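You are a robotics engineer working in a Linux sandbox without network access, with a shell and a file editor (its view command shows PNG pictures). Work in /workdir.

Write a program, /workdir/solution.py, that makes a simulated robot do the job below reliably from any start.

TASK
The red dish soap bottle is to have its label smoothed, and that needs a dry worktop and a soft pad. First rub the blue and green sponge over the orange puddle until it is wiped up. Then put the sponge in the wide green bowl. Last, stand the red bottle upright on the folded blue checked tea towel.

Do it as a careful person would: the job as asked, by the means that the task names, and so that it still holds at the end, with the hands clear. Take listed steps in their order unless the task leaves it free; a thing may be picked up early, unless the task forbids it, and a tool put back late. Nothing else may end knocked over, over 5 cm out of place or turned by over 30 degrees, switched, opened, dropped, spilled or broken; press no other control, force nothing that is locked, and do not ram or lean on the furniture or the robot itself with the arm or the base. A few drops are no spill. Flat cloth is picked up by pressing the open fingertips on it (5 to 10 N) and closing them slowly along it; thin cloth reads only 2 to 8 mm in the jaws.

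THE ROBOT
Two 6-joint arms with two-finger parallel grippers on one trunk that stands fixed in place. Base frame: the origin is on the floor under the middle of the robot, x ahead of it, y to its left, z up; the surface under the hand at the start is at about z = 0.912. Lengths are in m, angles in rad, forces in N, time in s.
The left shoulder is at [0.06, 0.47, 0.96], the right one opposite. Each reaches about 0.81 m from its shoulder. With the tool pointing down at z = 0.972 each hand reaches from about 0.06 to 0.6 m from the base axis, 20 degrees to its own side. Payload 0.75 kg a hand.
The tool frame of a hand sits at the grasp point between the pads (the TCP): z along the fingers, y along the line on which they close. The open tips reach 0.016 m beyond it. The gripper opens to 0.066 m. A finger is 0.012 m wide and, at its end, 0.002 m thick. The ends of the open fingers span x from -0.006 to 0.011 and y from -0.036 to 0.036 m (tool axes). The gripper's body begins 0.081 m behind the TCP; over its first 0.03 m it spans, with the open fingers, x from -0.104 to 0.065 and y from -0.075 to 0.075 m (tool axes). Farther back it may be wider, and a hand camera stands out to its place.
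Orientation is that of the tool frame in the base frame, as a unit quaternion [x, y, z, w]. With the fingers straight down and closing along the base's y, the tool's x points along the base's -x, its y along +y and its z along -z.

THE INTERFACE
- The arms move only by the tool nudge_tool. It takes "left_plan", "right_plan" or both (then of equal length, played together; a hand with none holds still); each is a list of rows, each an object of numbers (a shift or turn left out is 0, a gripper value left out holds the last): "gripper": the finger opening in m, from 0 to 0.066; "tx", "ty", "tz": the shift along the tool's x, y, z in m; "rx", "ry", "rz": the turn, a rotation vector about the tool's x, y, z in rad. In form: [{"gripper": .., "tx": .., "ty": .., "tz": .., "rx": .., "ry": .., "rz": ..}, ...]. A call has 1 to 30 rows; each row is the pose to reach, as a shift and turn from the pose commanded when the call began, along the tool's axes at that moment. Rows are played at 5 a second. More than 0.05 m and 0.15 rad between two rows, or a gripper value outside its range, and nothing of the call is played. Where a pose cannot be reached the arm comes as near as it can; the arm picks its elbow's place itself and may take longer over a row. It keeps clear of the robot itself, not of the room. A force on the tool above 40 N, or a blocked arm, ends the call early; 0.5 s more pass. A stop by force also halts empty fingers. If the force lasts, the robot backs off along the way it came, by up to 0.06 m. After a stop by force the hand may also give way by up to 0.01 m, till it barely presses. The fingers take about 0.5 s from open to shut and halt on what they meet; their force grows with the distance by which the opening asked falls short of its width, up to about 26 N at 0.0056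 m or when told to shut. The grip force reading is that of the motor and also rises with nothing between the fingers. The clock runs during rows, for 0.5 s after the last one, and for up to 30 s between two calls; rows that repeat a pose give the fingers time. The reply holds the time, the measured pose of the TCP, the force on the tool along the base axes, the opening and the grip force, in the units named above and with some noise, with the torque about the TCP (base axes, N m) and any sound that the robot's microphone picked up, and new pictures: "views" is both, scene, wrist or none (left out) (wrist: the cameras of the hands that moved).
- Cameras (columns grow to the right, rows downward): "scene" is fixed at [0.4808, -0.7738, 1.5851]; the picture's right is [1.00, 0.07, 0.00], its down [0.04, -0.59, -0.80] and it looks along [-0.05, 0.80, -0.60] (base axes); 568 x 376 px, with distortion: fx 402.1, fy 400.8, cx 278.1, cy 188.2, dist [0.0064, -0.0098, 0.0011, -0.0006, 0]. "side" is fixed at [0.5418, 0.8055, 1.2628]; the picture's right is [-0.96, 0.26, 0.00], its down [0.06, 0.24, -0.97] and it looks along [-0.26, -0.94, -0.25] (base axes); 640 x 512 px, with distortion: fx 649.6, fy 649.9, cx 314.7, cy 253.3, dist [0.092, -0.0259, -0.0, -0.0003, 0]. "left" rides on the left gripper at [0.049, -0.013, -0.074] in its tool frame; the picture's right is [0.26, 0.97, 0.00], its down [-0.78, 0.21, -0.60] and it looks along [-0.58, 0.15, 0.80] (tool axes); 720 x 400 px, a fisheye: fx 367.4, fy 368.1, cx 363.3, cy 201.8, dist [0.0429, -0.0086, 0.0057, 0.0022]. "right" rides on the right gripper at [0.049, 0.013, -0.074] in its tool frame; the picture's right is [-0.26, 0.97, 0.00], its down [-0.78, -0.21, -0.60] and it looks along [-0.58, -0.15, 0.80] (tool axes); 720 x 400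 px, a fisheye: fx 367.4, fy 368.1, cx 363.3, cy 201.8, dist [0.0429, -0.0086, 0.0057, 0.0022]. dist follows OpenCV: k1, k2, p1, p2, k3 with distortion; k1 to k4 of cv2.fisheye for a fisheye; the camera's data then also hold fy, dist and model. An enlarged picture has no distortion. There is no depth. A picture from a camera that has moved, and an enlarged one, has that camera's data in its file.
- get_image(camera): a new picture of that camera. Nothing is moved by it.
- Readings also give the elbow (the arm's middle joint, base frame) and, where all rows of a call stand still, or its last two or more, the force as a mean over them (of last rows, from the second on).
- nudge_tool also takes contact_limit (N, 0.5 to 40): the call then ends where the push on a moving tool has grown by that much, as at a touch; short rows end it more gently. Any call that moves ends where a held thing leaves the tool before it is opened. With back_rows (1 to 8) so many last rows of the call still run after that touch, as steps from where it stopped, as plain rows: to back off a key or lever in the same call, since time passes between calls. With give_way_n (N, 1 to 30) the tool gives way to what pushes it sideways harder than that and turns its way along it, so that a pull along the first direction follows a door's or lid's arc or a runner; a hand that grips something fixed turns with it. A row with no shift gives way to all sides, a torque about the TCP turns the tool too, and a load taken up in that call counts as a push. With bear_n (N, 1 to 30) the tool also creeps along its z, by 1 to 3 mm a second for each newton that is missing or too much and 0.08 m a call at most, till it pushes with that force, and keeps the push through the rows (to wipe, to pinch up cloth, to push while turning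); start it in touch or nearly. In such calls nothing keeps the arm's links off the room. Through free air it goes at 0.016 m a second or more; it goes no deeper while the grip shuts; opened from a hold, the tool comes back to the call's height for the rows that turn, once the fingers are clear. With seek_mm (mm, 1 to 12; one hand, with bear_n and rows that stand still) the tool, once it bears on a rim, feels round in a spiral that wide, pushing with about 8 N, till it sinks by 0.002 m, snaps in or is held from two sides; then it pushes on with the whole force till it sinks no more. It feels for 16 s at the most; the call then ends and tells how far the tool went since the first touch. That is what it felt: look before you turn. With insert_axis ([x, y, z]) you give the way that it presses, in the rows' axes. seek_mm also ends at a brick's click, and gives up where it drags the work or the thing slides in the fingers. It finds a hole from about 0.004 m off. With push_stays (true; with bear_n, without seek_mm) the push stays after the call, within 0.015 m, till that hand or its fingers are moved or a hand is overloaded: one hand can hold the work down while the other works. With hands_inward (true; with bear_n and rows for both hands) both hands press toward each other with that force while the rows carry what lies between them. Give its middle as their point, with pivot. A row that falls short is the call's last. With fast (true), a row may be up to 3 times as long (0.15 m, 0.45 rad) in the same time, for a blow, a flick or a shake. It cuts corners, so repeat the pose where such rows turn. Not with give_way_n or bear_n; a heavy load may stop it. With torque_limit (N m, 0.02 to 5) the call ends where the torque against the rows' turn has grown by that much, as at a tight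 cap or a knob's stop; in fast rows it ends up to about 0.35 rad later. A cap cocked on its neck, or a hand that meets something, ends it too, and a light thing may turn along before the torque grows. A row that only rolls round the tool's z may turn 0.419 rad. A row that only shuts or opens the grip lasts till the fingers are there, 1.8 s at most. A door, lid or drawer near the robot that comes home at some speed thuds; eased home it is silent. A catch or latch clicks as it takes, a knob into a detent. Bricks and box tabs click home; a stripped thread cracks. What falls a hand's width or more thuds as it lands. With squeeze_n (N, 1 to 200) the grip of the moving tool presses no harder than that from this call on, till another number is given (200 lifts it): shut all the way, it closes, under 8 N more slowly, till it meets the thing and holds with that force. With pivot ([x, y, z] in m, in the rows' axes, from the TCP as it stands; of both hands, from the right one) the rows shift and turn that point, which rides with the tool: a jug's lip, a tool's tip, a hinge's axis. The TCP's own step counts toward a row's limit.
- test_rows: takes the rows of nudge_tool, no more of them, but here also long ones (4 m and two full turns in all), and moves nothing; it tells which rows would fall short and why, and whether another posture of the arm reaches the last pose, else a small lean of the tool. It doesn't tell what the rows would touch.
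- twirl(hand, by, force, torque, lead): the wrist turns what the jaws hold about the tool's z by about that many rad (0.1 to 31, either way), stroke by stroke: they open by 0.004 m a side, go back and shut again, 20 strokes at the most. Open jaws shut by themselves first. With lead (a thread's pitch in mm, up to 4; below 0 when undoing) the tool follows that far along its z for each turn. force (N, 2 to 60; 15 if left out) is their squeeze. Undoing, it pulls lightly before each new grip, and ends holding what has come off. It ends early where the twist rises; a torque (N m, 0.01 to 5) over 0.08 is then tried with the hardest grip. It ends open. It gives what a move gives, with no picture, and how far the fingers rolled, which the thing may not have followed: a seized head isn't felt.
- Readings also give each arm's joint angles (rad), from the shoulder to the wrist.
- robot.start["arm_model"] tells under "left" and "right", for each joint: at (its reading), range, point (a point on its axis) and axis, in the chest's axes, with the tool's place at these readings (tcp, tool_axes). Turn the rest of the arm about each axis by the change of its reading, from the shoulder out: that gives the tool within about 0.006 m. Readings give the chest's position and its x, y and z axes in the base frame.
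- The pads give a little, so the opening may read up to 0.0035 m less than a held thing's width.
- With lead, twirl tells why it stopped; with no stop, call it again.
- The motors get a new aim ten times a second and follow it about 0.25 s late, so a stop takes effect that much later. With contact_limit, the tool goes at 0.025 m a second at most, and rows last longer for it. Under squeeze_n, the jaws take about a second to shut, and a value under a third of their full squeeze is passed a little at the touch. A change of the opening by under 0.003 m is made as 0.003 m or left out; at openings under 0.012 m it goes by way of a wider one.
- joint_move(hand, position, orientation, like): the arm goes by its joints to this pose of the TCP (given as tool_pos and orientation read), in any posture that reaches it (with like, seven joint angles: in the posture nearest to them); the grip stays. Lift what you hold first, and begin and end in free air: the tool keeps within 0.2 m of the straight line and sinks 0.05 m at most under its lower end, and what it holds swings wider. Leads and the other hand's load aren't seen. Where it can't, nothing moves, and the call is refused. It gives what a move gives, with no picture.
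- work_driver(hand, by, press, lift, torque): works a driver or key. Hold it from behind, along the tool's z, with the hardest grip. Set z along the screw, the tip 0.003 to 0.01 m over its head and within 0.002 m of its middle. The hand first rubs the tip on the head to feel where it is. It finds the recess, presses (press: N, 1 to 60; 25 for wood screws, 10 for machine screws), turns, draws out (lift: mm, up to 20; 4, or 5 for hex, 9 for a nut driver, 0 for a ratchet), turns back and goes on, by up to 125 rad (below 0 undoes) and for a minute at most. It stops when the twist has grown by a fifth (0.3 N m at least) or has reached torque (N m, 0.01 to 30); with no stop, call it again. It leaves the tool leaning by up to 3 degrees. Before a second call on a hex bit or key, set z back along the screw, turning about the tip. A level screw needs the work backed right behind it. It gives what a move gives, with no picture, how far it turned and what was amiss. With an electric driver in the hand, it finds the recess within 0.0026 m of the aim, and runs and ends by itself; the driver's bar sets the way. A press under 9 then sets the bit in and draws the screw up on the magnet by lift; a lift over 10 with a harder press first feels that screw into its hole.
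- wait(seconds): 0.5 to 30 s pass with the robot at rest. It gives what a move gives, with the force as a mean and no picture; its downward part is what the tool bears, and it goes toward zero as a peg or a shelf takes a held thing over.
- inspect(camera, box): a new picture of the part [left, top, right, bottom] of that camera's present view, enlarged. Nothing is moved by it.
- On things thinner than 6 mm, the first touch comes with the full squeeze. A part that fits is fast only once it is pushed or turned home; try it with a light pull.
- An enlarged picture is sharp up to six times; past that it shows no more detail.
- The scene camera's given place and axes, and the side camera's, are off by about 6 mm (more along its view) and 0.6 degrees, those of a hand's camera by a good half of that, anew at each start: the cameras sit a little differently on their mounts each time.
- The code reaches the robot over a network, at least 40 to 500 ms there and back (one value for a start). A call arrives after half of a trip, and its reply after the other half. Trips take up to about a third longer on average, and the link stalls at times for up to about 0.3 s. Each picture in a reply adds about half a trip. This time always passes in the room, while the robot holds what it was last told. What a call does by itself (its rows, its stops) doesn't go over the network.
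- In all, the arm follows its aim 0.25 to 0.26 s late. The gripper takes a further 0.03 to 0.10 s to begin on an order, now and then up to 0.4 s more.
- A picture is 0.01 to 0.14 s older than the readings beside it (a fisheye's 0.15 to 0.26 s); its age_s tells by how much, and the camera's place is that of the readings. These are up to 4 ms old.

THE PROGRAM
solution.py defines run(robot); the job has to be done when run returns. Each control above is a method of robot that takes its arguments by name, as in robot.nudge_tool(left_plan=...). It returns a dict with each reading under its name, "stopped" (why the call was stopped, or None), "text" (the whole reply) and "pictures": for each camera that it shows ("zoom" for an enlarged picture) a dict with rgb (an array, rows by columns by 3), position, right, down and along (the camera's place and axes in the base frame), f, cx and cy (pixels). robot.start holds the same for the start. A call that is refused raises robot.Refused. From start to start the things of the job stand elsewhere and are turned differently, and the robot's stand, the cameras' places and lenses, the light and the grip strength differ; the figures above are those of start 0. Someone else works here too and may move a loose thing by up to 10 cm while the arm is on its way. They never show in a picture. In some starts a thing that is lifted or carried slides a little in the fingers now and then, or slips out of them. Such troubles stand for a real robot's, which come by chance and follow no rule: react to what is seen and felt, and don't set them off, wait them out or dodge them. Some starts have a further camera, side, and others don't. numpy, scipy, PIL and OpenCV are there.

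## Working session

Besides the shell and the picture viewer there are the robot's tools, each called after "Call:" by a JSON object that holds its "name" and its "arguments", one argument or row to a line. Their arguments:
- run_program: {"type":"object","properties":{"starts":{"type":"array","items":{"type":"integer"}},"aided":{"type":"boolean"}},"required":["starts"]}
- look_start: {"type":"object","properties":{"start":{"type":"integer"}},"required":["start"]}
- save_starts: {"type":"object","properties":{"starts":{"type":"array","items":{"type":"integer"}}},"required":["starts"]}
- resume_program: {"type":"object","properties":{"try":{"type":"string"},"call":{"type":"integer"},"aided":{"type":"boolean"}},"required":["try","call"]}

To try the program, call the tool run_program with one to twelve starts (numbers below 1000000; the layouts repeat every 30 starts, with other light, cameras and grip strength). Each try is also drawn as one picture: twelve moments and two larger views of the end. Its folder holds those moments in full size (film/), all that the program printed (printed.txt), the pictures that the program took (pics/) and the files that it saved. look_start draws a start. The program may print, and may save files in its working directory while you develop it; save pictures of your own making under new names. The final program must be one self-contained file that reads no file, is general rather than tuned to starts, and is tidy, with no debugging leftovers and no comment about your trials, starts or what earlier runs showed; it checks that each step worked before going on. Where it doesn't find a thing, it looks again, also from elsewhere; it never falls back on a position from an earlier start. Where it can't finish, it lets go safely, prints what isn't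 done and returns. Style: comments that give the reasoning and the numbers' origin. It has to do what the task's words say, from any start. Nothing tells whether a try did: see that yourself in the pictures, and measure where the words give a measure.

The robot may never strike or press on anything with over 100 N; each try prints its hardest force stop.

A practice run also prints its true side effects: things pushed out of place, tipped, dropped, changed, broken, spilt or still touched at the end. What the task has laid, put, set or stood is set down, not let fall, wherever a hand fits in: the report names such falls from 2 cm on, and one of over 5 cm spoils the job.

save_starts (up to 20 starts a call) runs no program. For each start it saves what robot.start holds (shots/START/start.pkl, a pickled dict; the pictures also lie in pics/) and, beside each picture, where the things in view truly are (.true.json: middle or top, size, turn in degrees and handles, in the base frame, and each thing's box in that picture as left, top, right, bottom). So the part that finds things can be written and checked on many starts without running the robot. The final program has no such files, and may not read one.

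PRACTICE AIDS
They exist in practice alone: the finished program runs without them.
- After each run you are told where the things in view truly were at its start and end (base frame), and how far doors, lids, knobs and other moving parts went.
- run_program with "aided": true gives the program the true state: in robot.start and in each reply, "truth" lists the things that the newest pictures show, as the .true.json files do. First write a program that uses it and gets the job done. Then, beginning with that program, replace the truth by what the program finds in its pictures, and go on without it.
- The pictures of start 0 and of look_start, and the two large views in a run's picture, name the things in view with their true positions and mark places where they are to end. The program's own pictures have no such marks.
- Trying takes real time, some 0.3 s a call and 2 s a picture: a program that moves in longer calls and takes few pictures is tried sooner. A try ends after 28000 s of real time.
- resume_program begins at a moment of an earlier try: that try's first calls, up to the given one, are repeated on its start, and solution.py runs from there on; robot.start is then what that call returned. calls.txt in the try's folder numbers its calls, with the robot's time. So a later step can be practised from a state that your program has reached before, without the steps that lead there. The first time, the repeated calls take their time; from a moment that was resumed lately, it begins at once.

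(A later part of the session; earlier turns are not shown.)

```bash
cd /workdir && cat dev/build.sh && cat dev/src/a_geometry.py dev/src/b_vision.py
```

```text
#!/bin/bash
# build.sh [final]: join the sources; "final" drops the debug lines.
cd /workdir
if [ "$1" = final ]; then cat dev/src/[a-d]_*.py | grep -v '#D$' > solution.py
else cat dev/src/[a-d]_*.py dev/src/z_debug.py > solution.py; fi
python3 -m py_compile solution.py && rm -rf __pycache__ && wc -l solution.py
import itertools
import re
from typing import NamedTuple

import cv2
import numpy as np
from scipy.optimize import least_squares
from scipy.spatial import KDTree
from scipy.spatial.transform import Rotation

# ---------------------------------------------------------------------------------------------
# Dimensions (m). The robot's come from its data sheet and arm model, the things' were measured
# in pictures. Where a thing stands is always found anew.
# ---------------------------------------------------------------------------------------------
TABLE = 0.912
UP = np.array([0.0, 0.0, 1.0])
SHOULDER = {"left": np.array([0.06, 0.47, 0.96]), "right": np.array([0.06, -0.47, 0.96])}
UPPER_ARM, FOREARM, HAND = 0.3058, 0.300, 0.1997
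OPEN = 0.066

SPONGE_L, SPONGE_W, SPONGE_H, SPONGE_PAD, SPONGE_CORNER = 0.0935, 0.063, 0.029, 0.0045, 0.008
BOWL_R, BOWL_H, BOWL_FOOT_R, BOWL_FLOOR = 0.114, 0.045, 0.05, 0.008
# The towel lies 3 mm thick, but its fold stands higher.
TOWEL_L, TOWEL_W, TOWEL_H, TOWEL_FOLD = 0.325, 0.23, 0.003, 0.016
# The red part of the bottle as ovals: height, half width, half thickness, squareness.
BOTTLE = np.array([[0.004, 0.038, 0.023, 2.6], [0.107, 0.039, 0.024, 2.6], [0.122, 0.039, 0.024, 2.6],
                   [0.133, 0.0376, 0.023, 2.5], [0.1876, 0.014, 0.014, 2.0]])
NECK_R, CAP_R, NOZZLE_R, CAP_LOW, CAP_HIGH, BOTTLE_H = 0.0128, 0.0151, 0.0095, 0.195, 0.210, 0.225


def turn(axis, angle):
    return Rotation.from_euler(axis, angle).as_matrix()


def from_vector(rotation_vector):
    return Rotation.from_rotvec(rotation_vector).as_matrix()


def to_vector(rotation):
    return Rotation.from_matrix(rotation).as_rotvec()


def unit(v):
    return v / np.maximum(np.linalg.norm(v, axis=-1, keepdims=True), 1e-12)


def level(angle):
    return np.array([np.cos(angle), np.sin(angle), 0.0])


def bearing(v):
    return float(np.arctan2(v[1], v[0]))


def at_height(point, height):
    """The point of the same x and y that lies `height` over the worktop."""
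    return np.array([point[0], point[1], TABLE + height])


def apart(a, b):
    """Distance along the worktop."""
    return float(np.hypot(a[0] - b[0], a[1] - b[1]))


def box(xs, ys, zs):
    return np.stack(np.meshgrid(xs, ys, zs, indexing="ij"), axis=-1).reshape(-1, 3).astype(float)


def oval(z, a, b, squareness=2.0, n=32):
    """A level superellipse."""
    t = np.arange(n) * 2 * np.pi / n
    ring = np.c_[np.cos(t), np.sin(t)]
    return np.c_[np.sign(ring) * abs(ring) ** (2 / squareness) * [a, b], np.full(n, z)]


def rounded_rectangle(length, width, corner, z):
    t = (np.arange(24) + 0.5) * 2 * np.pi / 24
    centres = np.c_[np.sign(np.cos(t)) * (length / 2 - corner), np.sign(np.sin(t)) * (width / 2 - corner)]
    return np.c_[centres + corner * np.c_[np.cos(t), np.sin(t)], np.full(24, z)]


def hull_of(xy):
    return xy[cv2.convexHull(xy.astype(np.float32), returnPoints=False).ravel()]


def beyond_hull(hull, xy):
    """How far each point lies outside a convex outline (negative: inside)."""
    edges = np.roll(hull, -1, axis=0) - hull
    normals = unit(np.c_[edges[:, 1], -edges[:, 0]])
    return (xy @ normals.T - (hull * normals).sum(axis=1)).max(axis=1)


# ---------------------------------------------------------------------------------------------
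# Pictures
# ---------------------------------------------------------------------------------------------
class View:
    """A picture, its camera, its colour maps, and the bodies that stand in its way."""

    def __init__(self, picture, pose=None):
        self.rgb = picture["rgb"]
        self.height, self.width = self.rgb.shape[:2]
        self.focal = np.array([picture["f"], picture.get("fy", picture["f"])], float)
        self.middle = np.array([picture["cx"], picture["cy"]], float)
        self.fisheye = picture.get("model") == "fisheye"
        self.dist = np.array(picture.get("dist", np.zeros(5)), float)
        self.position, self.axes = pose or self.given_pose(picture)
        self.screens = []
        self.smooth = smooth = cv2.GaussianBlur(self.rgb.astype(np.float32), (0, 0), 0.8)
        # Worktop and robot are grey and fill most of the darker half: they give the colour cast.
        sample = smooth[::6, ::6].reshape(-1, 3) + 1
        grey = sample.mean(axis=1)
        dull = (np.ptp(sample, axis=1) < 0.35 * grey) & (grey < np.percentile(grey, 70))
        cast = np.median(sample[dull] / grey[dull, None], axis=0) if dull.sum() > 100 else np.ones(3)
        red, green, blue = np.moveaxis(smooth / cast.astype(np.float32), 2, 0)
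        self.light = (red + green + blue) / 3
        # Signed maps for finding edges, in grey levels.
        self.greenness = green - np.maximum(red, blue)
        self.coolness = np.maximum(green, blue) - red
        self.redness = red - np.maximum(green, blue)
        # Over the bare worktop's, the puddle's warmth is 0.5, that of a film left of it 0.1 to 0.3.
        self.warmth = (red - blue) / (self.light + 10)
        # Masks by ratios, which don't depend on the light's strength. Typical ratios: pad 0.18
        # and bowl 0.4 green, bottle 0.6 red, puddle 0.24 red and 0.5 against blue, worktop 0.
        red_ratio = self.redness / (red + 10)
        self.green = self.greenness > 0.075 * (green + 10)
        self.blue = (blue - red > 0.17 * (blue + 10)) & (blue > green)
        self.red = (red_ratio > 0.4) & (green - blue < 0.15 * red)
        self.orange = (red_ratio > 0.07) & (green - blue > 0.09 * (red + 10)) & (red - blue > 0.22 * (red + 10))

    @staticmethod
    def given_pose(picture):
        axes = np.array([picture["right"], picture["down"], picture["along"]], float).T
        return np.array(picture["position"], float), Rotation.from_matrix(axes).as_matrix()

    def flat(self, points):
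        """Points in the distortion-free image plane, where straight edges stay straight."""
        local = (np.atleast_2d(points) - self.position) @ self.axes
        return local[:, :2] / np.maximum(local[:, 2:], 0.003)

    def pixels(self, xy):
        k = self.dist
        r2 = (xy ** 2).sum(axis=-1, keepdims=True)
        if self.fisheye:
            r = np.sqrt(r2) + 1e-9
            t = np.arctan(r)
            xy = xy / r * t * (1 + k[0] * t ** 2 + k[1] * t ** 4 + k[2] * t ** 6 + k[3] * t ** 8)
        else:
            # The polynomial folds back far outside the picture, so it is held at its rim's value.
            r2 = np.minimum(r2, 1.5)
            x, y = xy[..., :1], xy[..., 1:]
            skew = np.concatenate([2 * k[2] * x * y + k[3] * (r2 + 2 * x * x),
                                   2 * k[3] * x * y + k[2] * (r2 + 2 * y * y)], axis=-1)
            xy = xy * (1 + k[0] * r2 + k[1] * r2 ** 2 + k[4] * r2 ** 3) + skew * (r2 < 1.5)
        return xy * self.focal + self.middle

    def project(self, points):
        return self.pixels(self.flat(points))

    def read(self, image, uv):
        """The image's values at pixels of any array shape; zero outside the picture."""
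        maps = np.clip(uv, -9, 9999).astype(np.float32).reshape(-1, uv.shape[-2], 2)
        values = cv2.remap(image.astype(np.float32, copy=False), maps, None, cv2.INTER_LINEAR)
        return values.reshape(uv.shape[:-1] + image.shape[2:])

    def framed(self, uv):
        return (uv > 2).all(axis=1) & (uv < [self.width - 3, self.height - 3]).all(axis=1)

    def open_at(self, xy, distance, margin=0.0):
        """Which image-plane points, at that distance, lie in the picture and behind no screen."""
        free = self.framed(self.pixels(xy))
        for body in self.screens:
            if ((body - self.position) @ self.axes[:, 2]).max() < 0.01:
                continue
            nearest = np.linalg.norm(body - self.position, axis=1).min()
            outline = hull_of(self.flat(body))
            near = free & (distance > nearest)
            near &= (xy > outline.min(axis=0) - margin).all(axis=1) & (xy < outline.max(axis=0) + margin).all(axis=1)
            if len(outline) > 2 and near.any():
                free[near] = beyond_hull(outline, xy[near]) > margin
        return free

    def sees(self, points):
        points = np.atleast_2d(points)
        return self.open_at(self.flat(points), np.linalg.norm(points - self.position, axis=1))

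    def covers(self, body, points, margin=0.0):
        """Which points appear within the outline of a convex body, grown by `margin` m."""
        reach = np.linalg.norm(body.mean(axis=0) - self.position)
        return beyond_hull(hull_of(self.flat(body)), self.flat(points)) < margin / reach


class Plan:
    """A picture redrawn from above, for things of a known height over the worktop."""

    CELL = 0.004
    # All of the worktop that either hand can reach.
    X, Y = np.arange(0.15, 0.88, CELL), np.arange(-0.62, 0.66, CELL)

    def __init__(self, view, height):
        x, y = np.meshgrid(self.X, self.Y, indexing="ij")
        self.view, self.shape = view, x.shape
        self.points = np.c_[x.ravel(), y.ravel(), np.full(x.size, TABLE + height)]
        self.uv = view.project(self.points).reshape(self.shape + (2,))
        self.seen = view.sees(self.points).reshape(self.shape)

    def draw(self, mask):
        return self.view.read(mask, self.uv)

    def within(self, body, margin):
        return self.view.covers(body, self.points, margin).reshape(self.shape)

    def best_match(self, inside, outside, depth_of, size, rim, yaws):
        """Slide a shape over the plan: `inside` votes within it, `outside` in a rim round it.

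        Returns the score (1 at best), the place and the yaw.
        """
        n = int((size / 2 + rim) / self.CELL) + 1
        x, y = np.mgrid[-n:n + 1, -n:n + 1] * self.CELL
        inside, outside = inside.astype(np.float32), outside.astype(np.float32)
        best = (-np.inf, None, 0.0)
        for yaw in yaws:
            depth = depth_of(x * np.cos(yaw) + y * np.sin(yaw), y * np.cos(yaw) - x * np.sin(yaw))
            body, band = (depth > 0).astype(np.float32), ((depth <= 0) & (depth > -rim)).astype(np.float32)
            score = cv2.filter2D(inside, -1, body / body.sum(), borderType=cv2.BORDER_CONSTANT)
            score += cv2.filter2D(outside, -1, band / band.sum(), borderType=cv2.BORDER_CONSTANT)
            if score.max() > best[0]:
                best = (float(score.max()), self.points[score.argmax()], yaw)
        return best


def rectangle_depth(length, width):
    return lambda x, y: np.minimum(length / 2 - abs(x), width / 2 - abs(y))


class Part(NamedTuple):
    """A convex body whose outline shows in a picture, except where it runs within `covers`."""
    body: np.ndarray
    # A map that drops by at least `contrast` at the outline, or a colour picture that changes so.
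    feature: np.ndarray
    contrast: float
    covers: list = []


def edge_points(view, part, reach, count=64):
    """Search across a part's expected outline, `reach` pixels either way, for its edge.

    Returns the edge points in the image plane, and how many places were open to view.
    """
    body, feature, contrast, covers = part
    outline = hull_of(view.flat(body))
    sides = np.roll(outline, -1, axis=0) - outline
    ends = np.cumsum(np.linalg.norm(sides, axis=1))
    along = (np.arange(count) + 0.5) * ends[-1] / count
    side = np.searchsorted(ends, along)
    tangent = unit(sides[side])
    xy = outline[side] + sides[side] - tangent * (ends[side] - along)[:, None]
    # A pixel of a fisheye covers more of the image plane the farther out it lies.
    normal = np.c_[tangent[:, 1], -tangent[:, 0]]
    pixel = 1e-4 / np.linalg.norm(view.pixels(xy + 1e-4 * normal) - view.pixels(xy), axis=1)[:, None]
    steps = np.arange(-reach - 2, reach + 2.1, 0.5)
    lines = xy[:, None] + steps[:, None] * (normal * pixel)[:, None]
    profile = sum(view.read(feature, view.pixels(lines + k * (tangent * pixel)[:, None])) for k in (-1, 0, 1)) / 3
    drop = profile[:, :-8] + profile[:, 2:-6] - profile[:, 6:-2] - profile[:, 8:]
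    if feature.ndim == 3:
        drop = np.linalg.norm(drop, axis=2)
    at = (drop * (1 - 0.4 * (steps[4:-4] / reach) ** 2)).argmax(axis=1)
    rows = np.arange(count)
    found = lines[rows, at + 4]
    distance, margin = np.linalg.norm(body.mean(axis=0) - view.position), 4 / view.focal[0]
    is_open = view.open_at(xy, distance, margin)
    for other in covers:
        is_open &= beyond_hull(hull_of(view.flat(other)), xy) > 0
    good = is_open & view.open_at(found, distance, margin) & (drop[rows, at] / 2 > contrast)
    return found[good], int(is_open.sum())


def fit_outline(view, parts, guess, spread, reaches):
    """Fit a model's outlines to the picture's edges.

    parts(x) lists the model's parts for the parameters x, and `spread` is how far each parameter
    may be from `guess`. Returns x and the share of the open outline that lies on an edge.
    """
    guess, spread = np.asarray(guess, float), np.asarray(spread, float)
    x, share = guess, 0.0
    for reach in reaches:
        edges = [edge_points(view, part, reach) for part in parts(x)]
        if sum(len(found) for found, _ in edges) < 10:
            return x, 0.0

        def misses(scaled):
            return view.focal[0] * np.concatenate([beyond_hull(hull_of(view.flat(part.body)), found)
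                                                   for part, (found, _) in zip(parts(guess + scaled * spread), edges)])

        def residuals(scaled):
            # A logarithmic loss, so that edges of other things hardly count.
            soft = max(1.0, reach / 5)
            miss = misses(scaled) / soft
            return np.r_[np.sign(miss) * np.sqrt(np.log1p(miss ** 2)) * 0.7, scaled]

        scaled = least_squares(residuals, (x - guess) / spread, method="lm", max_nfev=120, xtol=1e-3, ftol=1e-3).x
        x = guess + scaled * spread
        share = float((abs(misses(scaled)) < 2.5).sum() / max(20, sum(n for _, n in edges)))
    return x, share


# ---------------------------------------------------------------------------------------------
# The things
# ---------------------------------------------------------------------------------------------
class Thing:
    """Where something stands: the middle of its underside, its axes, and how well that fitted."""

    def __init__(self, place, yaw=0.0, fit=1.0, lean=(0.0, 0.0)):
        self.place, self.yaw, self.fit, self.lean = np.array(place, float), float(yaw), fit, np.array(lean)
        self.axes = from_vector([lean[0], lean[1], 0.0]) @ turn("z", yaw)

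    def put(self, points):
        return self.place + points @ self.axes.T


class Puddle(Thing):
    """A puddle has no set shape, so the worktop points that it covers are kept."""

    def __init__(self, points, fit=1.0):
        super().__init__(points.mean(axis=0), fit=fit)
        self.points = points


def slab(low, high):
    return np.vstack([rounded_rectangle(SPONGE_L, SPONGE_W, SPONGE_CORNER, z) for z in (low, high)])


def ovals(rows):
    return np.vstack([oval(*row) for row in rows])


SPONGE_BODY, PAD_BODY = slab(0.0, SPONGE_H), slab(SPONGE_H - SPONGE_PAD, SPONGE_H)
BOWL_BODY = ovals([(BOWL_H, BOWL_R, BOWL_R, 2.0, 48), (0.0, BOWL_FOOT_R, BOWL_FOOT_R)])
# Belly, shoulder, neck, cap and nozzle overlap, as each has to be convex.
BOTTLE_PIECES = [ovals(BOTTLE[:3]), ovals(BOTTLE[1:5]),
                 ovals([(CAP_LOW - 0.015, NECK_R, NECK_R), (CAP_LOW + 0.005, NECK_R, NECK_R)]),
                 ovals([(CAP_LOW, CAP_R, CAP_R), (CAP_HIGH, CAP_R, CAP_R)]),
                 ovals([(CAP_LOW + 0.005, NOZZLE_R, NOZZLE_R), (BOTTLE_H - 0.004, NOZZLE_R, NOZZLE_R),
                        (BOTTLE_H, NOZZLE_R - 0.002, NOZZLE_R - 0.002)])]
BOTTLE_BODY = np.vstack(BOTTLE_PIECES)


def find_bowl(view):
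    plan = Plan(view, BOWL_H)
    green = plan.draw(view.green)
    score, place, _ = plan.best_match(green - 0.5 * (1 - green) * plan.seen, -green,
                                      lambda x, y: BOWL_R - np.hypot(x, y), 2 * BOWL_R, 0.02, [0.0])
    if score < 0.3:
        return None
    x, share = fit_outline(view, lambda x: [Part(Thing(at_height(x, 0)).put(BOWL_BODY), view.greenness, 12)],
                           place[:2], [0.02, 0.02], [6, 3])
    return Thing(at_height(x, 0), fit=share) if share > 0.3 else Thing(at_height(place, 0), fit=share)


def sponge_parts(view, sponge):
    return [Part(sponge.put(PAD_BODY), view.greenness, 4), Part(sponge.put(SPONGE_BODY), view.coolness, 6)]


def find_sponge(view, bowl, height=0.0):
    """The sponge, `height` over the worktop: a pad-sized green patch that isn't part of the bowl."""
    plan = Plan(view, height + SPONGE_H - SPONGE_PAD / 2)
    counts = ~plan.within(bowl.put(BOWL_BODY), 0.004) if bowl else np.ones(plan.shape, bool)
    green = plan.draw(view.green) * counts
    score, place, yaw = plan.best_match(green - 0.5 * (1 - green) * (plan.seen & counts), -green,
                                        rectangle_depth(SPONGE_L, SPONGE_W), np.hypot(SPONGE_L, SPONGE_W),
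                                        0.012, np.radians(np.arange(0, 180, 10)))
    if score < 0.35:
        return None
    x, share = fit_outline(view, lambda x: sponge_parts(view, Thing(at_height(x, height), x[2])),
                           [place[0], place[1], yaw], [0.01, 0.01, 0.3], [6, 4, 3])
    return Thing(at_height(x, height), x[2], share)


def refine_sponge(view, sponge, shift=0.008, lean=0.06, reaches=(24, 14, 8, 4, 3)):
    """The sponge's whole pose from a hand's camera, in the terms of that arm's readings.

    The hand leans by up to 6 degrees from its reading, so the sponge seems to lean the other way.
    """
    x, share = fit_outline(view, lambda x: sponge_parts(view, Thing(x[:3], x[3], lean=x[4:])),
                           [*sponge.place, sponge.yaw, *sponge.lean], [shift] * 3 + [0.15, lean, lean], reaches)
    return Thing(x[:3], x[3], share, x[4:])


def find_towel(view):
    """The checked towel: a rectangle of its size in which blue and white alternate."""
    # Seen at a slant, its raised edges cover worktop behind it: look at two heights.
    cloth, bare = True, False
    for height in (0.7 * TOWEL_FOLD, 0.0):
        plan = Plan(view, height)
        check = cv2.morphologyEx((plan.draw(view.blue) > 0.5).astype(np.uint8), cv2.MORPH_CLOSE, np.ones((7, 7), np.uint8)) > 0
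        # Over one repeat of the check (3.6 cm) its white pales the blue; plain blue things stay deep.
        check &= cv2.blur(plan.draw(view.coolness), (9, 9)) < 0.65 * cv2.blur(plan.draw(view.light), (9, 9))
        cloth, bare = cloth & check, bare | (~check & plan.seen)
    score, place, yaw = plan.best_match(1.0 * cloth - bare, -1.0 * cloth, rectangle_depth(TOWEL_L, TOWEL_W),
                                        np.hypot(TOWEL_L, TOWEL_W), 0.03, np.radians(np.arange(0, 180, 4)))
    return Thing(place, yaw, score) if score > 0.2 else None


def bottle_score(view, places, yaw):
    """For each place, how much of a standing bottle is red, less the red beside and above it."""
    # The label, between the first two heights, is white.
    heights = np.array([0.015, 0.105, 0.12, 0.135, 0.15, 0.162, 0.174, 0.186])
    across = unit(np.cross(places - view.position, UP))
    facing = (across @ level(yaw))[:, None]
    wide, thick = (np.interp(heights, BOTTLE[:, 0], BOTTLE[:, k]) for k in (1, 2))
    half = np.sqrt((wide * facing) ** 2 + thick ** 2 * (1 - facing ** 2))
    axis = places[:, None] + heights[:, None] * UP
    # A hand's camera has only the bottle's top in its picture.
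    shown = view.framed(view.project(axis.reshape(-1, 3))).reshape(len(places), -1)

    def red_at(offsets):
        points = axis + offsets[..., None] * across[:, None]
        red = view.read(view.red, view.project(points.reshape(-1, 3)).reshape(len(places), -1, 2))
        return (red * shown).sum(axis=1) / np.maximum(shown.sum(axis=1), 3)

    inside = np.mean([red_at(k * half) for k in (-0.75, 0, 0.75)], axis=0)
    beside = np.mean([red_at(k * (half + 0.008)) for k in (-1, 1)], axis=0)
    return inside - beside - 0.3 * view.read(view.red, view.project(places + (CAP_HIGH + 0.005) * UP)[:, None])[:, 0]


def matt_redness(view, place):
    """The redness without the gleams on a bottle at that place, which are up to 6 mm wide."""
    size = int(0.003 * view.focal[0] / np.linalg.norm(place + CAP_LOW * UP - view.position)) * 2 + 3
    return cv2.morphologyEx(view.redness, cv2.MORPH_CLOSE, cv2.getStructuringElement(cv2.MORPH_ELLIPSE, (size, size)))


def bottle_parts(view, redness, bottle):
    belly, shoulder, neck, cap, nozzle = (bottle.put(piece) for piece in BOTTLE_PIECES)
    return [Part(belly, redness, 15, [shoulder]), Part(shoulder, redness, 15, [belly, neck, cap]),
            Part(neck, redness, 15, [shoulder, cap]), Part(cap, view.smooth, 15, [nozzle]),
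            Part(nozzle, view.smooth, 15, [cap])]


def find_bottle(view, heights=(0.0,)):
    """The bottle, if it stands upright with its foot at about one of these heights."""
    places = box(Plan.X[::2], Plan.Y[::2], TABLE + np.array(heights))
    places = places[view.read(view.red, view.project(places + 0.17 * UP).reshape(len(Plan.X[::2]), -1, 2)).ravel() > 0.5]
    places = places[np.linalg.norm(places + CAP_LOW * UP - view.position, axis=1) > 0.06][:30000]
    if not len(places):
        return None
    best, reach = None, 14 if view.fisheye else 6
    for yaw in np.radians([0, 45, 90, 135]):
        scores = bottle_score(view, places, yaw)
        if scores.max() < 0.45:
            continue
        place = places[scores.argmax()]
        redness = matt_redness(view, place)
        x, share = fit_outline(view, lambda x: bottle_parts(view, redness, Thing(x[:3], x[3]))[:4],
                               [*place, yaw], [0.02, 0.02, np.ptp(heights) / 3 + 1e-4, 0.6], [reach, reach * 2 // 3, 3])
        share *= bottle_score(view, x[None, :3], x[3])[0]
        if best is None or share > best.fit:
            best = Thing(x[:3], x[3], share)
    return best if best and best.fit > 0.25 else None


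def refine_bottle(view, bottle):
    """The bottle's whole pose from a hand's camera; it is fitted by the cap, which is to be held."""
    def posed(x, fit=1.0):
        return Thing(x[:3] - Thing(np.zeros(3), x[3], lean=x[4:]).put(CAP_LOW * UP), x[3], fit, x[4:])

    redness = matt_redness(view, bottle.place)
    return posed(*fit_outline(view, lambda x: bottle_parts(view, redness, posed(x))[1:],
                              [*bottle.put(CAP_LOW * UP), bottle.yaw, *bottle.lean],
                              [0.008] * 3 + [0.4, 0.03, 0.03], (20, 12, 7, 4, 3)))


def find_puddle(view):
    """The most vividly orange patch of a puddle's size."""
    plan = Plan(view, 0.0)
    # Red and green blur to orange along the bottle's edge; an opening takes such seams away.
    orange = cv2.morphologyEx(((plan.draw(view.orange) > 0.5) & plan.seen).astype(np.uint8),
                              cv2.MORPH_OPEN, np.ones((3, 3), np.uint8))
    vivid = plan.draw(view.redness / (view.light + 10))
    count, labels = cv2.connectedComponents(orange)
    # The puddle's vividness is 0.3 to 0.5, that of wood up to 0.2, of a dried stain 0.12. Where
    # the bottle mirrors the bowl it looks orange too, but that is over 0.65.
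    best, most = None, 0.22
    for label in range(1, count):
        patch = labels == label
        if 0.0008 < patch.sum() * Plan.CELL ** 2 < 0.008 and most < np.percentile(vivid[patch], 70) < 0.62:
            best, most = patch, np.percentile(vivid[patch], 70)
    if best is None:
        return None
    # The fit is the share of its border that is in view: where that is hidden, it may go on.
    border = (cv2.dilate(best.astype(np.uint8), np.ones((5, 5), np.uint8)) > 0) & ~best
    return Puddle(plan.points[best.ravel()], float(plan.seen[border].mean()))


def puddle_offset(view, puddle):
    """From where a camera sees the puddle to where it is known to be, or None if it is hidden.

    The known shape is slid over the picture, so that a part of the puddle is enough.
    """
    plan = Plan(view, 0.0)
    orange = (plan.draw(view.orange) > 0.5) & plan.seen
    near = np.linalg.norm(plan.points - puddle.place, axis=1).reshape(plan.shape) < 0.1
    cells = KDTree(puddle.points[:, :2] - puddle.place[:2])
    score, place, _ = plan.best_match(near * (orange - 0.5 * (plan.seen & ~orange)), -1.0 * orange,
                                      lambda x, y: 0.75 * Plan.CELL - cells.query(np.stack([x, y], axis=-1))[0],
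                                      2 * np.linalg.norm(cells.data, axis=1).max() + 0.01, 0.01, [0.0])
    print('puddle offset', score, puddle.place - place)  #D
    return puddle.place - place if score > 0.25 else None
```

```bash
cd /workdir && cat dev/src/c_arm.py dev/src/z_debug.py
```

```text
# ---------------------------------------------------------------------------------------------
# The arms
# ---------------------------------------------------------------------------------------------
def tool_axes(heading, tilt):
    """Fingers tilted from straight down toward `heading`, closing level, the camera below them."""
    along = level(heading) * np.sin(tilt) - UP * np.cos(tilt)
    closing = level(heading + np.pi / 2)
    return np.c_[np.cross(closing, along), closing, along]


def beam(a, b, radius):
    across = unit(np.cross(b - a, [0.01, 0.0, 1.0]))
    third = unit(np.cross(b - a, across))
    return np.array([end + radius * (i * across + j * third) for end in (a, b) for i in (-1, 1) for j in (-1, 1)])


# The corners of a finger's end and the slopes of its edges per metre back from it, in tool axes
# with y counted outward from the pad: the camera side, the far side, and the outer edge.
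TIP_NEAR, TIP_FAR = np.array([0.0078, 0.0, 0.016]), np.array([-0.0025, 0.0, 0.016])
EDGE_NEAR, EDGE_FAR = np.array([0.172, 0.131, -1.0]), np.array([-0.364, 0.101, -1.0])
EDGE_OUTER = np.array([0.172, 0.535, -1.0])
FINGER = np.vstack([TIP_NEAR, TIP_FAR, TIP_NEAR + [0, 0.002, 0], TIP_FAR + [0, 0.002, 0],
                    TIP_NEAR + 0.066 * EDGE_NEAR, TIP_FAR + 0.066 * EDGE_FAR,
                    box([-0.02, 0.02], [0.039], [-0.05]), box([-0.02, 0.02], [0.008, 0.036], [-0.075])])
# The rail, the motor block with the wrist, the mount on the far side, and the camera.
HAND_PARTS = [box([-0.025, 0.025], [-0.075, 0.075], [-0.075, -0.10]), box([-0.04, 0.025], [-0.03, 0.03], [-0.10, -0.22]),
              box([-0.11, -0.04], [-0.028, 0.028], [-0.085, -0.135]), box([0.025, 0.066], [-0.028, 0.028], [-0.066, -0.092])]


def fingers(opening):
    return [(FINGER + [0, opening / 2, 0]) * [1, side, 1] for side in (-1, 1)]


def hand_points(opening):
    """Points spread over the hand, in tool axes, for clearances."""
    blends = np.linspace(0, 1, 7)[:, None, None, None]
    points = np.vstack([(blends * part[:, None] + (1 - blends) * part[None]).reshape(-1, 3)
                        for part in fingers(opening) + HAND_PARTS])
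    return points[np.unique(np.round(points / 0.008), axis=0, return_index=True)[1]]


def camera_offset(view):
    """How far a hand's camera sits from its given place, from the open fingers' edges in `view`.

    `view` has its pose in tool axes. The mount differs by some millimetres from start to start,
    which is as much as the play between the sponge and the open fingers.
    """
    edges = [(TIP_NEAR, TIP_FAR, 2), (TIP_FAR, TIP_FAR + 0.036 * EDGE_FAR, 5),
             (TIP_NEAR + [0, 0.001, 0], TIP_NEAR + [0, 0.001, 0] + 0.036 * EDGE_OUTER, 5),
             (TIP_NEAR + 0.008 * EDGE_NEAR, TIP_NEAR + 0.04 * EDGE_NEAR, 3)]
    points, ways = [], []
    for side in (-1, 1):
        for start, end, pieces in edges:
            t = (np.arange(8 * pieces)[:, None] + 0.5) / (8 * pieces)
            points.append((start + (end - start) * t + [0, OPEN / 2, 0]) * [1, side, 1])
            ways.append(np.tile((end - start) * [1, side, 1], (len(t), 1)))
    points, ways = np.vstack(points), np.vstack(ways)
    tangent = unit(view.project(points + 0.01 * ways) - view.project(points))
    offset = np.zeros(3)
    for blur, span, steps in ((2.0, 0.011, 23), (1.2, 0.0015, 9), (1.2, 0.0004, 5)):
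        image = cv2.GaussianBlur(np.log(view.rgb.astype(np.float32) + 12), (0, 0), blur)
        tries = offset + box(*[np.linspace(-span, span, steps)] * 3)
        uv = view.project((points - tries[:, None]).reshape(-1, 3)).reshape(len(tries), -1, 2)
        slope = (view.read(cv2.Sobel(image, cv2.CV_32F, 0, 1, scale=blur / 8), uv) * tangent[:, :1]
                 - view.read(cv2.Sobel(image, cv2.CV_32F, 1, 0, scale=blur / 8), uv) * tangent[:, 1:])
        # Averaging along short pieces cancels the worktop's speckle; strong edges are capped.
        strength = np.linalg.norm(slope.reshape(len(tries), -1, 8, 3).mean(axis=2), axis=2)
        offset = tries[(strength / (strength + 0.12)).mean(axis=1).argmax()]
    return offset


class Arm:
    """One arm: its readings, its geometry, and moves that allow for its joints' friction."""

    # By how much the command leads the waist, the shoulder and the elbow (rad): as they turn
    # back or up, as they turn on or down, and at the most while they rest. Taken a little short
    # of what was measured, so that corrections don't overshoot.
    FREE = np.array([[-0.002, -0.011, -0.0085], [0.002, 0.011, 0.0085], [0.002, 0.011, 0.0085]])
    # The bottle's weight shifts and widens these dead bands.
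    LADEN = np.array([[-0.002, -0.042, -0.014], [0.002, -0.003, 0.004], [0.002, -0.024, 0.0]])
    # The wrist stays 1 cm short of the stretched arm, and away from the waist's axis.
    FAR, NEAR = UPPER_ARM + FOREARM - 0.010, 0.10

    def __init__(self, robot, side):
        self.robot, self.side, self.shoulder = robot, side, SHOULDER[side]
        self.lag, self.band = np.zeros(3), self.FREE
        self.update(robot.start)
        picture = robot.start["pictures"][side]
        position, axes = View.given_pose(picture)
        position, self.camera_axes = (position - self.position) @ self.axes, self.axes.T @ axes
        self.camera_position = position + camera_offset(View(picture, (position, self.camera_axes)))

    def update(self, reply):
        self.position = np.array(reply[self.side + "_tool_pos"], float)
        self.axes = Rotation.from_quat(reply[self.side + "_orientation"]).as_matrix()
        self.opening = reply[self.side + "_gripper_width"]
        self.squeeze = reply[self.side + "_grasp_force"]
        self.elbow = np.array(reply[self.side + "_elbow"], float)
        self.angles = [float(angle) for angle in reply[self.side + "_joint angles"]]

    def put(self, points):
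        return self.position + points @ self.axes.T

    def camera_pose(self):
        return self.put(self.camera_position), self.axes @ self.camera_axes

    def bodies(self):
        """The arm as convex bodies in the base frame."""
        wrist = self.position - HAND * self.axes[:, 2]
        return ([self.put(part) for part in fingers(self.opening) + HAND_PARTS]
                + [beam(self.shoulder, self.elbow, 0.045), beam(self.elbow, wrist, 0.035)])

    def joints(self, position, axes):
        """Waist, shoulder and elbow angles for a tool pose, with the elbow up."""
        w = position - HAND * axes[:, 2] - self.shoulder
        bend = np.arccos(np.clip((w @ w - UPPER_ARM ** 2 - FOREARM ** 2) / (2 * UPPER_ARM * FOREARM), -1, 1))
        dip = -np.arctan2(w[2], np.hypot(w[0], w[1])) - np.arctan2(FOREARM * np.sin(bend), UPPER_ARM + FOREARM * np.cos(bend))
        return np.array([bearing(w), dip, bend])

    def shifted(self, position, axes, change):
        """Where a tool pose goes if waist, shoulder and elbow turn by `change`."""
        def links(q):
            upper, fore = turn("z", q[0]) @ turn("y", q[1]), turn("z", q[0]) @ turn("y", q[1] + q[2])
            return UPPER_ARM * upper[:, 0] + FOREARM * fore[:, 0], fore

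        q = self.joints(position, axes)
        (wrist, fore), (new_wrist, new_fore) = links(q), links(q + change)
        new_axes = new_fore @ fore.T @ axes
        return position + new_wrist - wrist + HAND * (new_axes - axes)[:, 2], new_axes

    def by_elbow(self, position, axes):
        """The position of that height and heading which is reached without raising the shoulder."""
        waist, dip, _ = self.joints(position, axes)
        dip = max(dip, self.joints(self.position, self.axes)[1])
        rise = position[2] - HAND * axes[2, 2] - self.shoulder[2]
        reach = UPPER_ARM * np.cos(dip) + np.sqrt(max(0.0, FOREARM ** 2 - (rise + UPPER_ARM * np.sin(dip)) ** 2))
        return self.shoulder + reach * level(waist) + rise * UP + HAND * axes[:, 2]

    def reaches(self, position, axes, spare=0.0):
        w = position - HAND * axes[:, 2] - self.shoulder
        return np.linalg.norm(w) < self.FAR - spare and np.hypot(w[0], w[1]) > self.NEAR

    def is_level(self):
        return self.axes[2, 2] > -0.3

    def heading_to(self, point):
        return bearing(point - self.shoulder)

    def polar(self, point):
        """A point's distance and heading from the shoulder."""
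        return np.array([apart(self.shoulder, point), self.heading_to(point)])

    def through(self, stops, step, spin=0.11):
        """Poses along straight ways from here through the stops, `step` m and `spin` rad apart at most."""
        poses = []
        for (p0, a0), (p1, a1) in zip([(self.position, self.axes)] + stops, stops):
            way = to_vector(a0.T @ a1)
            count = int(max(1, np.ceil(np.linalg.norm(p1 - p0) / step), np.ceil(np.linalg.norm(way) / spin)))
            poses += [(p0 + (p1 - p0) * k / count, a0 @ from_vector(way * k / count)) for k in range(1, count + 1)]
        return poses

    def follow(self, poses, grip=None, hold=0, **options):
        """Run through tool poses, as they are to be read.

        Returns why it stopped early, or None, and the poses that are left then.
        Rows count from the commanded pose, which leads the reading by the joints' lag. Each row
        leads by the lag that the joints will have on their way to it.
        """
        poses = list(poses) + [poses[-1]] * hold
        low, high, resting = self.band
        for first in range(0, len(poses), 30):
            start_q = self.joints(self.position, self.axes)
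            origin, origin_axes = self.shifted(self.position, self.axes, self.lag)
            rows, q, lag, needed = [], start_q, self.lag, np.minimum(self.lag, resting)
            for position, axes in poses[first:first + 30]:
                change = self.joints(position, axes) - q
                # A joint that is to turn by less than one count of its encoder is left alone.
                moves = abs(change) > 0.0015
                needed, q = np.where(moves, np.where(change < 0, low, high), needed), q + change * moves
                # The wide laden band is crossed in two rows, which keeps each within its limit.
                lag = lag + np.clip(needed - lag, -np.ptp(self.FREE), np.ptp(self.FREE))
                aim, aim_axes = self.shifted(position, axes, lag)
                values = [*(aim - origin) @ origin_axes, *to_vector(origin_axes.T @ aim_axes)]
                rows.append(dict(zip(("tx", "ty", "tz", "rx", "ry", "rz"), map(float, values))))
            if grip is not None:
                rows[0]["gripper"] = grip
            reply = self.robot.nudge_tool(**{self.side + "_plan": rows}, **options)
            self.update(reply)
            trace(self, reply, poses[first:first + 30][-1], options)  #D
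            # A joint that didn't budge has used up less of its dead band than was meant.
            turned = self.joints(self.position, self.axes) - start_q
            stuck = abs(turned) < 0.002
            print('JOINTS', self.side[0], int(self.band is self.LADEN), len(rows), int(bool(reply['stopped']) or 'bear_n' in options), *(np.r_[q, lag - self.lag, q - start_q, turned - q + start_q] * 1000).round(1))  #D
            self.lag = np.where(stuck, np.clip(lag + q - start_q - turned, low, high), lag)
            if reply["stopped"]:
                # A stop makes the measured pose the commanded one.
                self.lag = np.zeros(3)
                row = re.search(r"row (\d+)", reply["stopped"])
                return reply["stopped"], poses[first + (int(row[1]) - 1 if row else 0):]
            # Friction and load account for 2 cm at most.
            if np.linalg.norm(self.position - position) > 0.035:
                return "it fell short", poses[first:]
        return None, []

    def swing(self, position, axes):
        """Go to a pose by the joints. Along a line, the arm stalls where its wrist is straight."""
        reply = self.robot.joint_move(hand=self.side, position=position.tolist(), like=self.angles,
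                                      orientation=Rotation.from_matrix(axes).as_quat().tolist())
        self.update(reply)
        trace(self, reply, (position, axes), {'swing': 1})  #D
        self.lag = np.clip(self.joints(position, axes) - self.joints(self.position, self.axes), *self.band[:2])

    def grip(self, opening, **options):
        """Set the fingers, and give them time to get there."""
        self.follow([(self.position, self.axes)], grip=opening, hold=4, **options)


VERBOSE = False
np.set_printoptions(precision=4, suppress=True, linewidth=220)
def trace(arm, reply, goal, options):
    e = arm.position - goal[0]
    print(f"  [{reply['time']:.1f} {arm.side[0]}] p {arm.position} err {(e*1000).round(1)} rot {np.degrees(to_vector(arm.axes @ goal[1].T)).round(1)} F {reply[arm.side+'_wrist_force']} w {arm.opening} g {reply[arm.side+'_grasp_force']} q {np.round(reply[arm.side+'_joint angles'],2)[[0,1,3,4,5,6]]} {reply['stopped'] or ''} { {k: v for k, v in options.items() if k != 'insert_axis'} or ''}")
    extra = [l for l in reply['text'].split('\n') if not l.startswith(('left', 'right', 'time', 'chest', 'stopped', 'stops so'))]
    if np.linalg.norm(e) > 0.03: print('TEXT', reply['text'].replace('\n', ' | '))
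    if extra: print('     ', ' | '.join(extra)[:300])
def show(name, view, bodies):
    im = view.rgb[:, :, ::-1].copy()
    for b in bodies:
        h = hull_of(view.flat(b)); h2 = np.roll(h, -1, 0)
        uv = view.pixels((h[:, None] + (h2 - h)[:, None] * np.linspace(0, 1, 8)[:, None]).reshape(-1, 2))
        cv2.polylines(im, [np.clip(uv * 16, -3e4, 3e4).astype(np.int32)], True, (0, 255, 255), 1, cv2.LINE_AA, 4)
    show.n = getattr(show, 'n', 0) + 1
    cv2.imwrite(f'dbg_{show.n:02d}_{name}.jpg', im, [1, 92])
def tell(name, t):
    print(name, None if t is None else f'{t.place} yaw {np.degrees(t.yaw):.1f} lean {np.degrees(t.lean).round(1)} fit {t.fit:.2f}')
import builtins
def print(*args):
    text = ' '.join(map(str, args))
    with open('log.txt', 'a') as f: f.write(text + '\n')
    if text.startswith(('Setback', 'Done', 'Not done', 'The hands', 'NOT', 'DONE')): builtins.print(text[:200])
```

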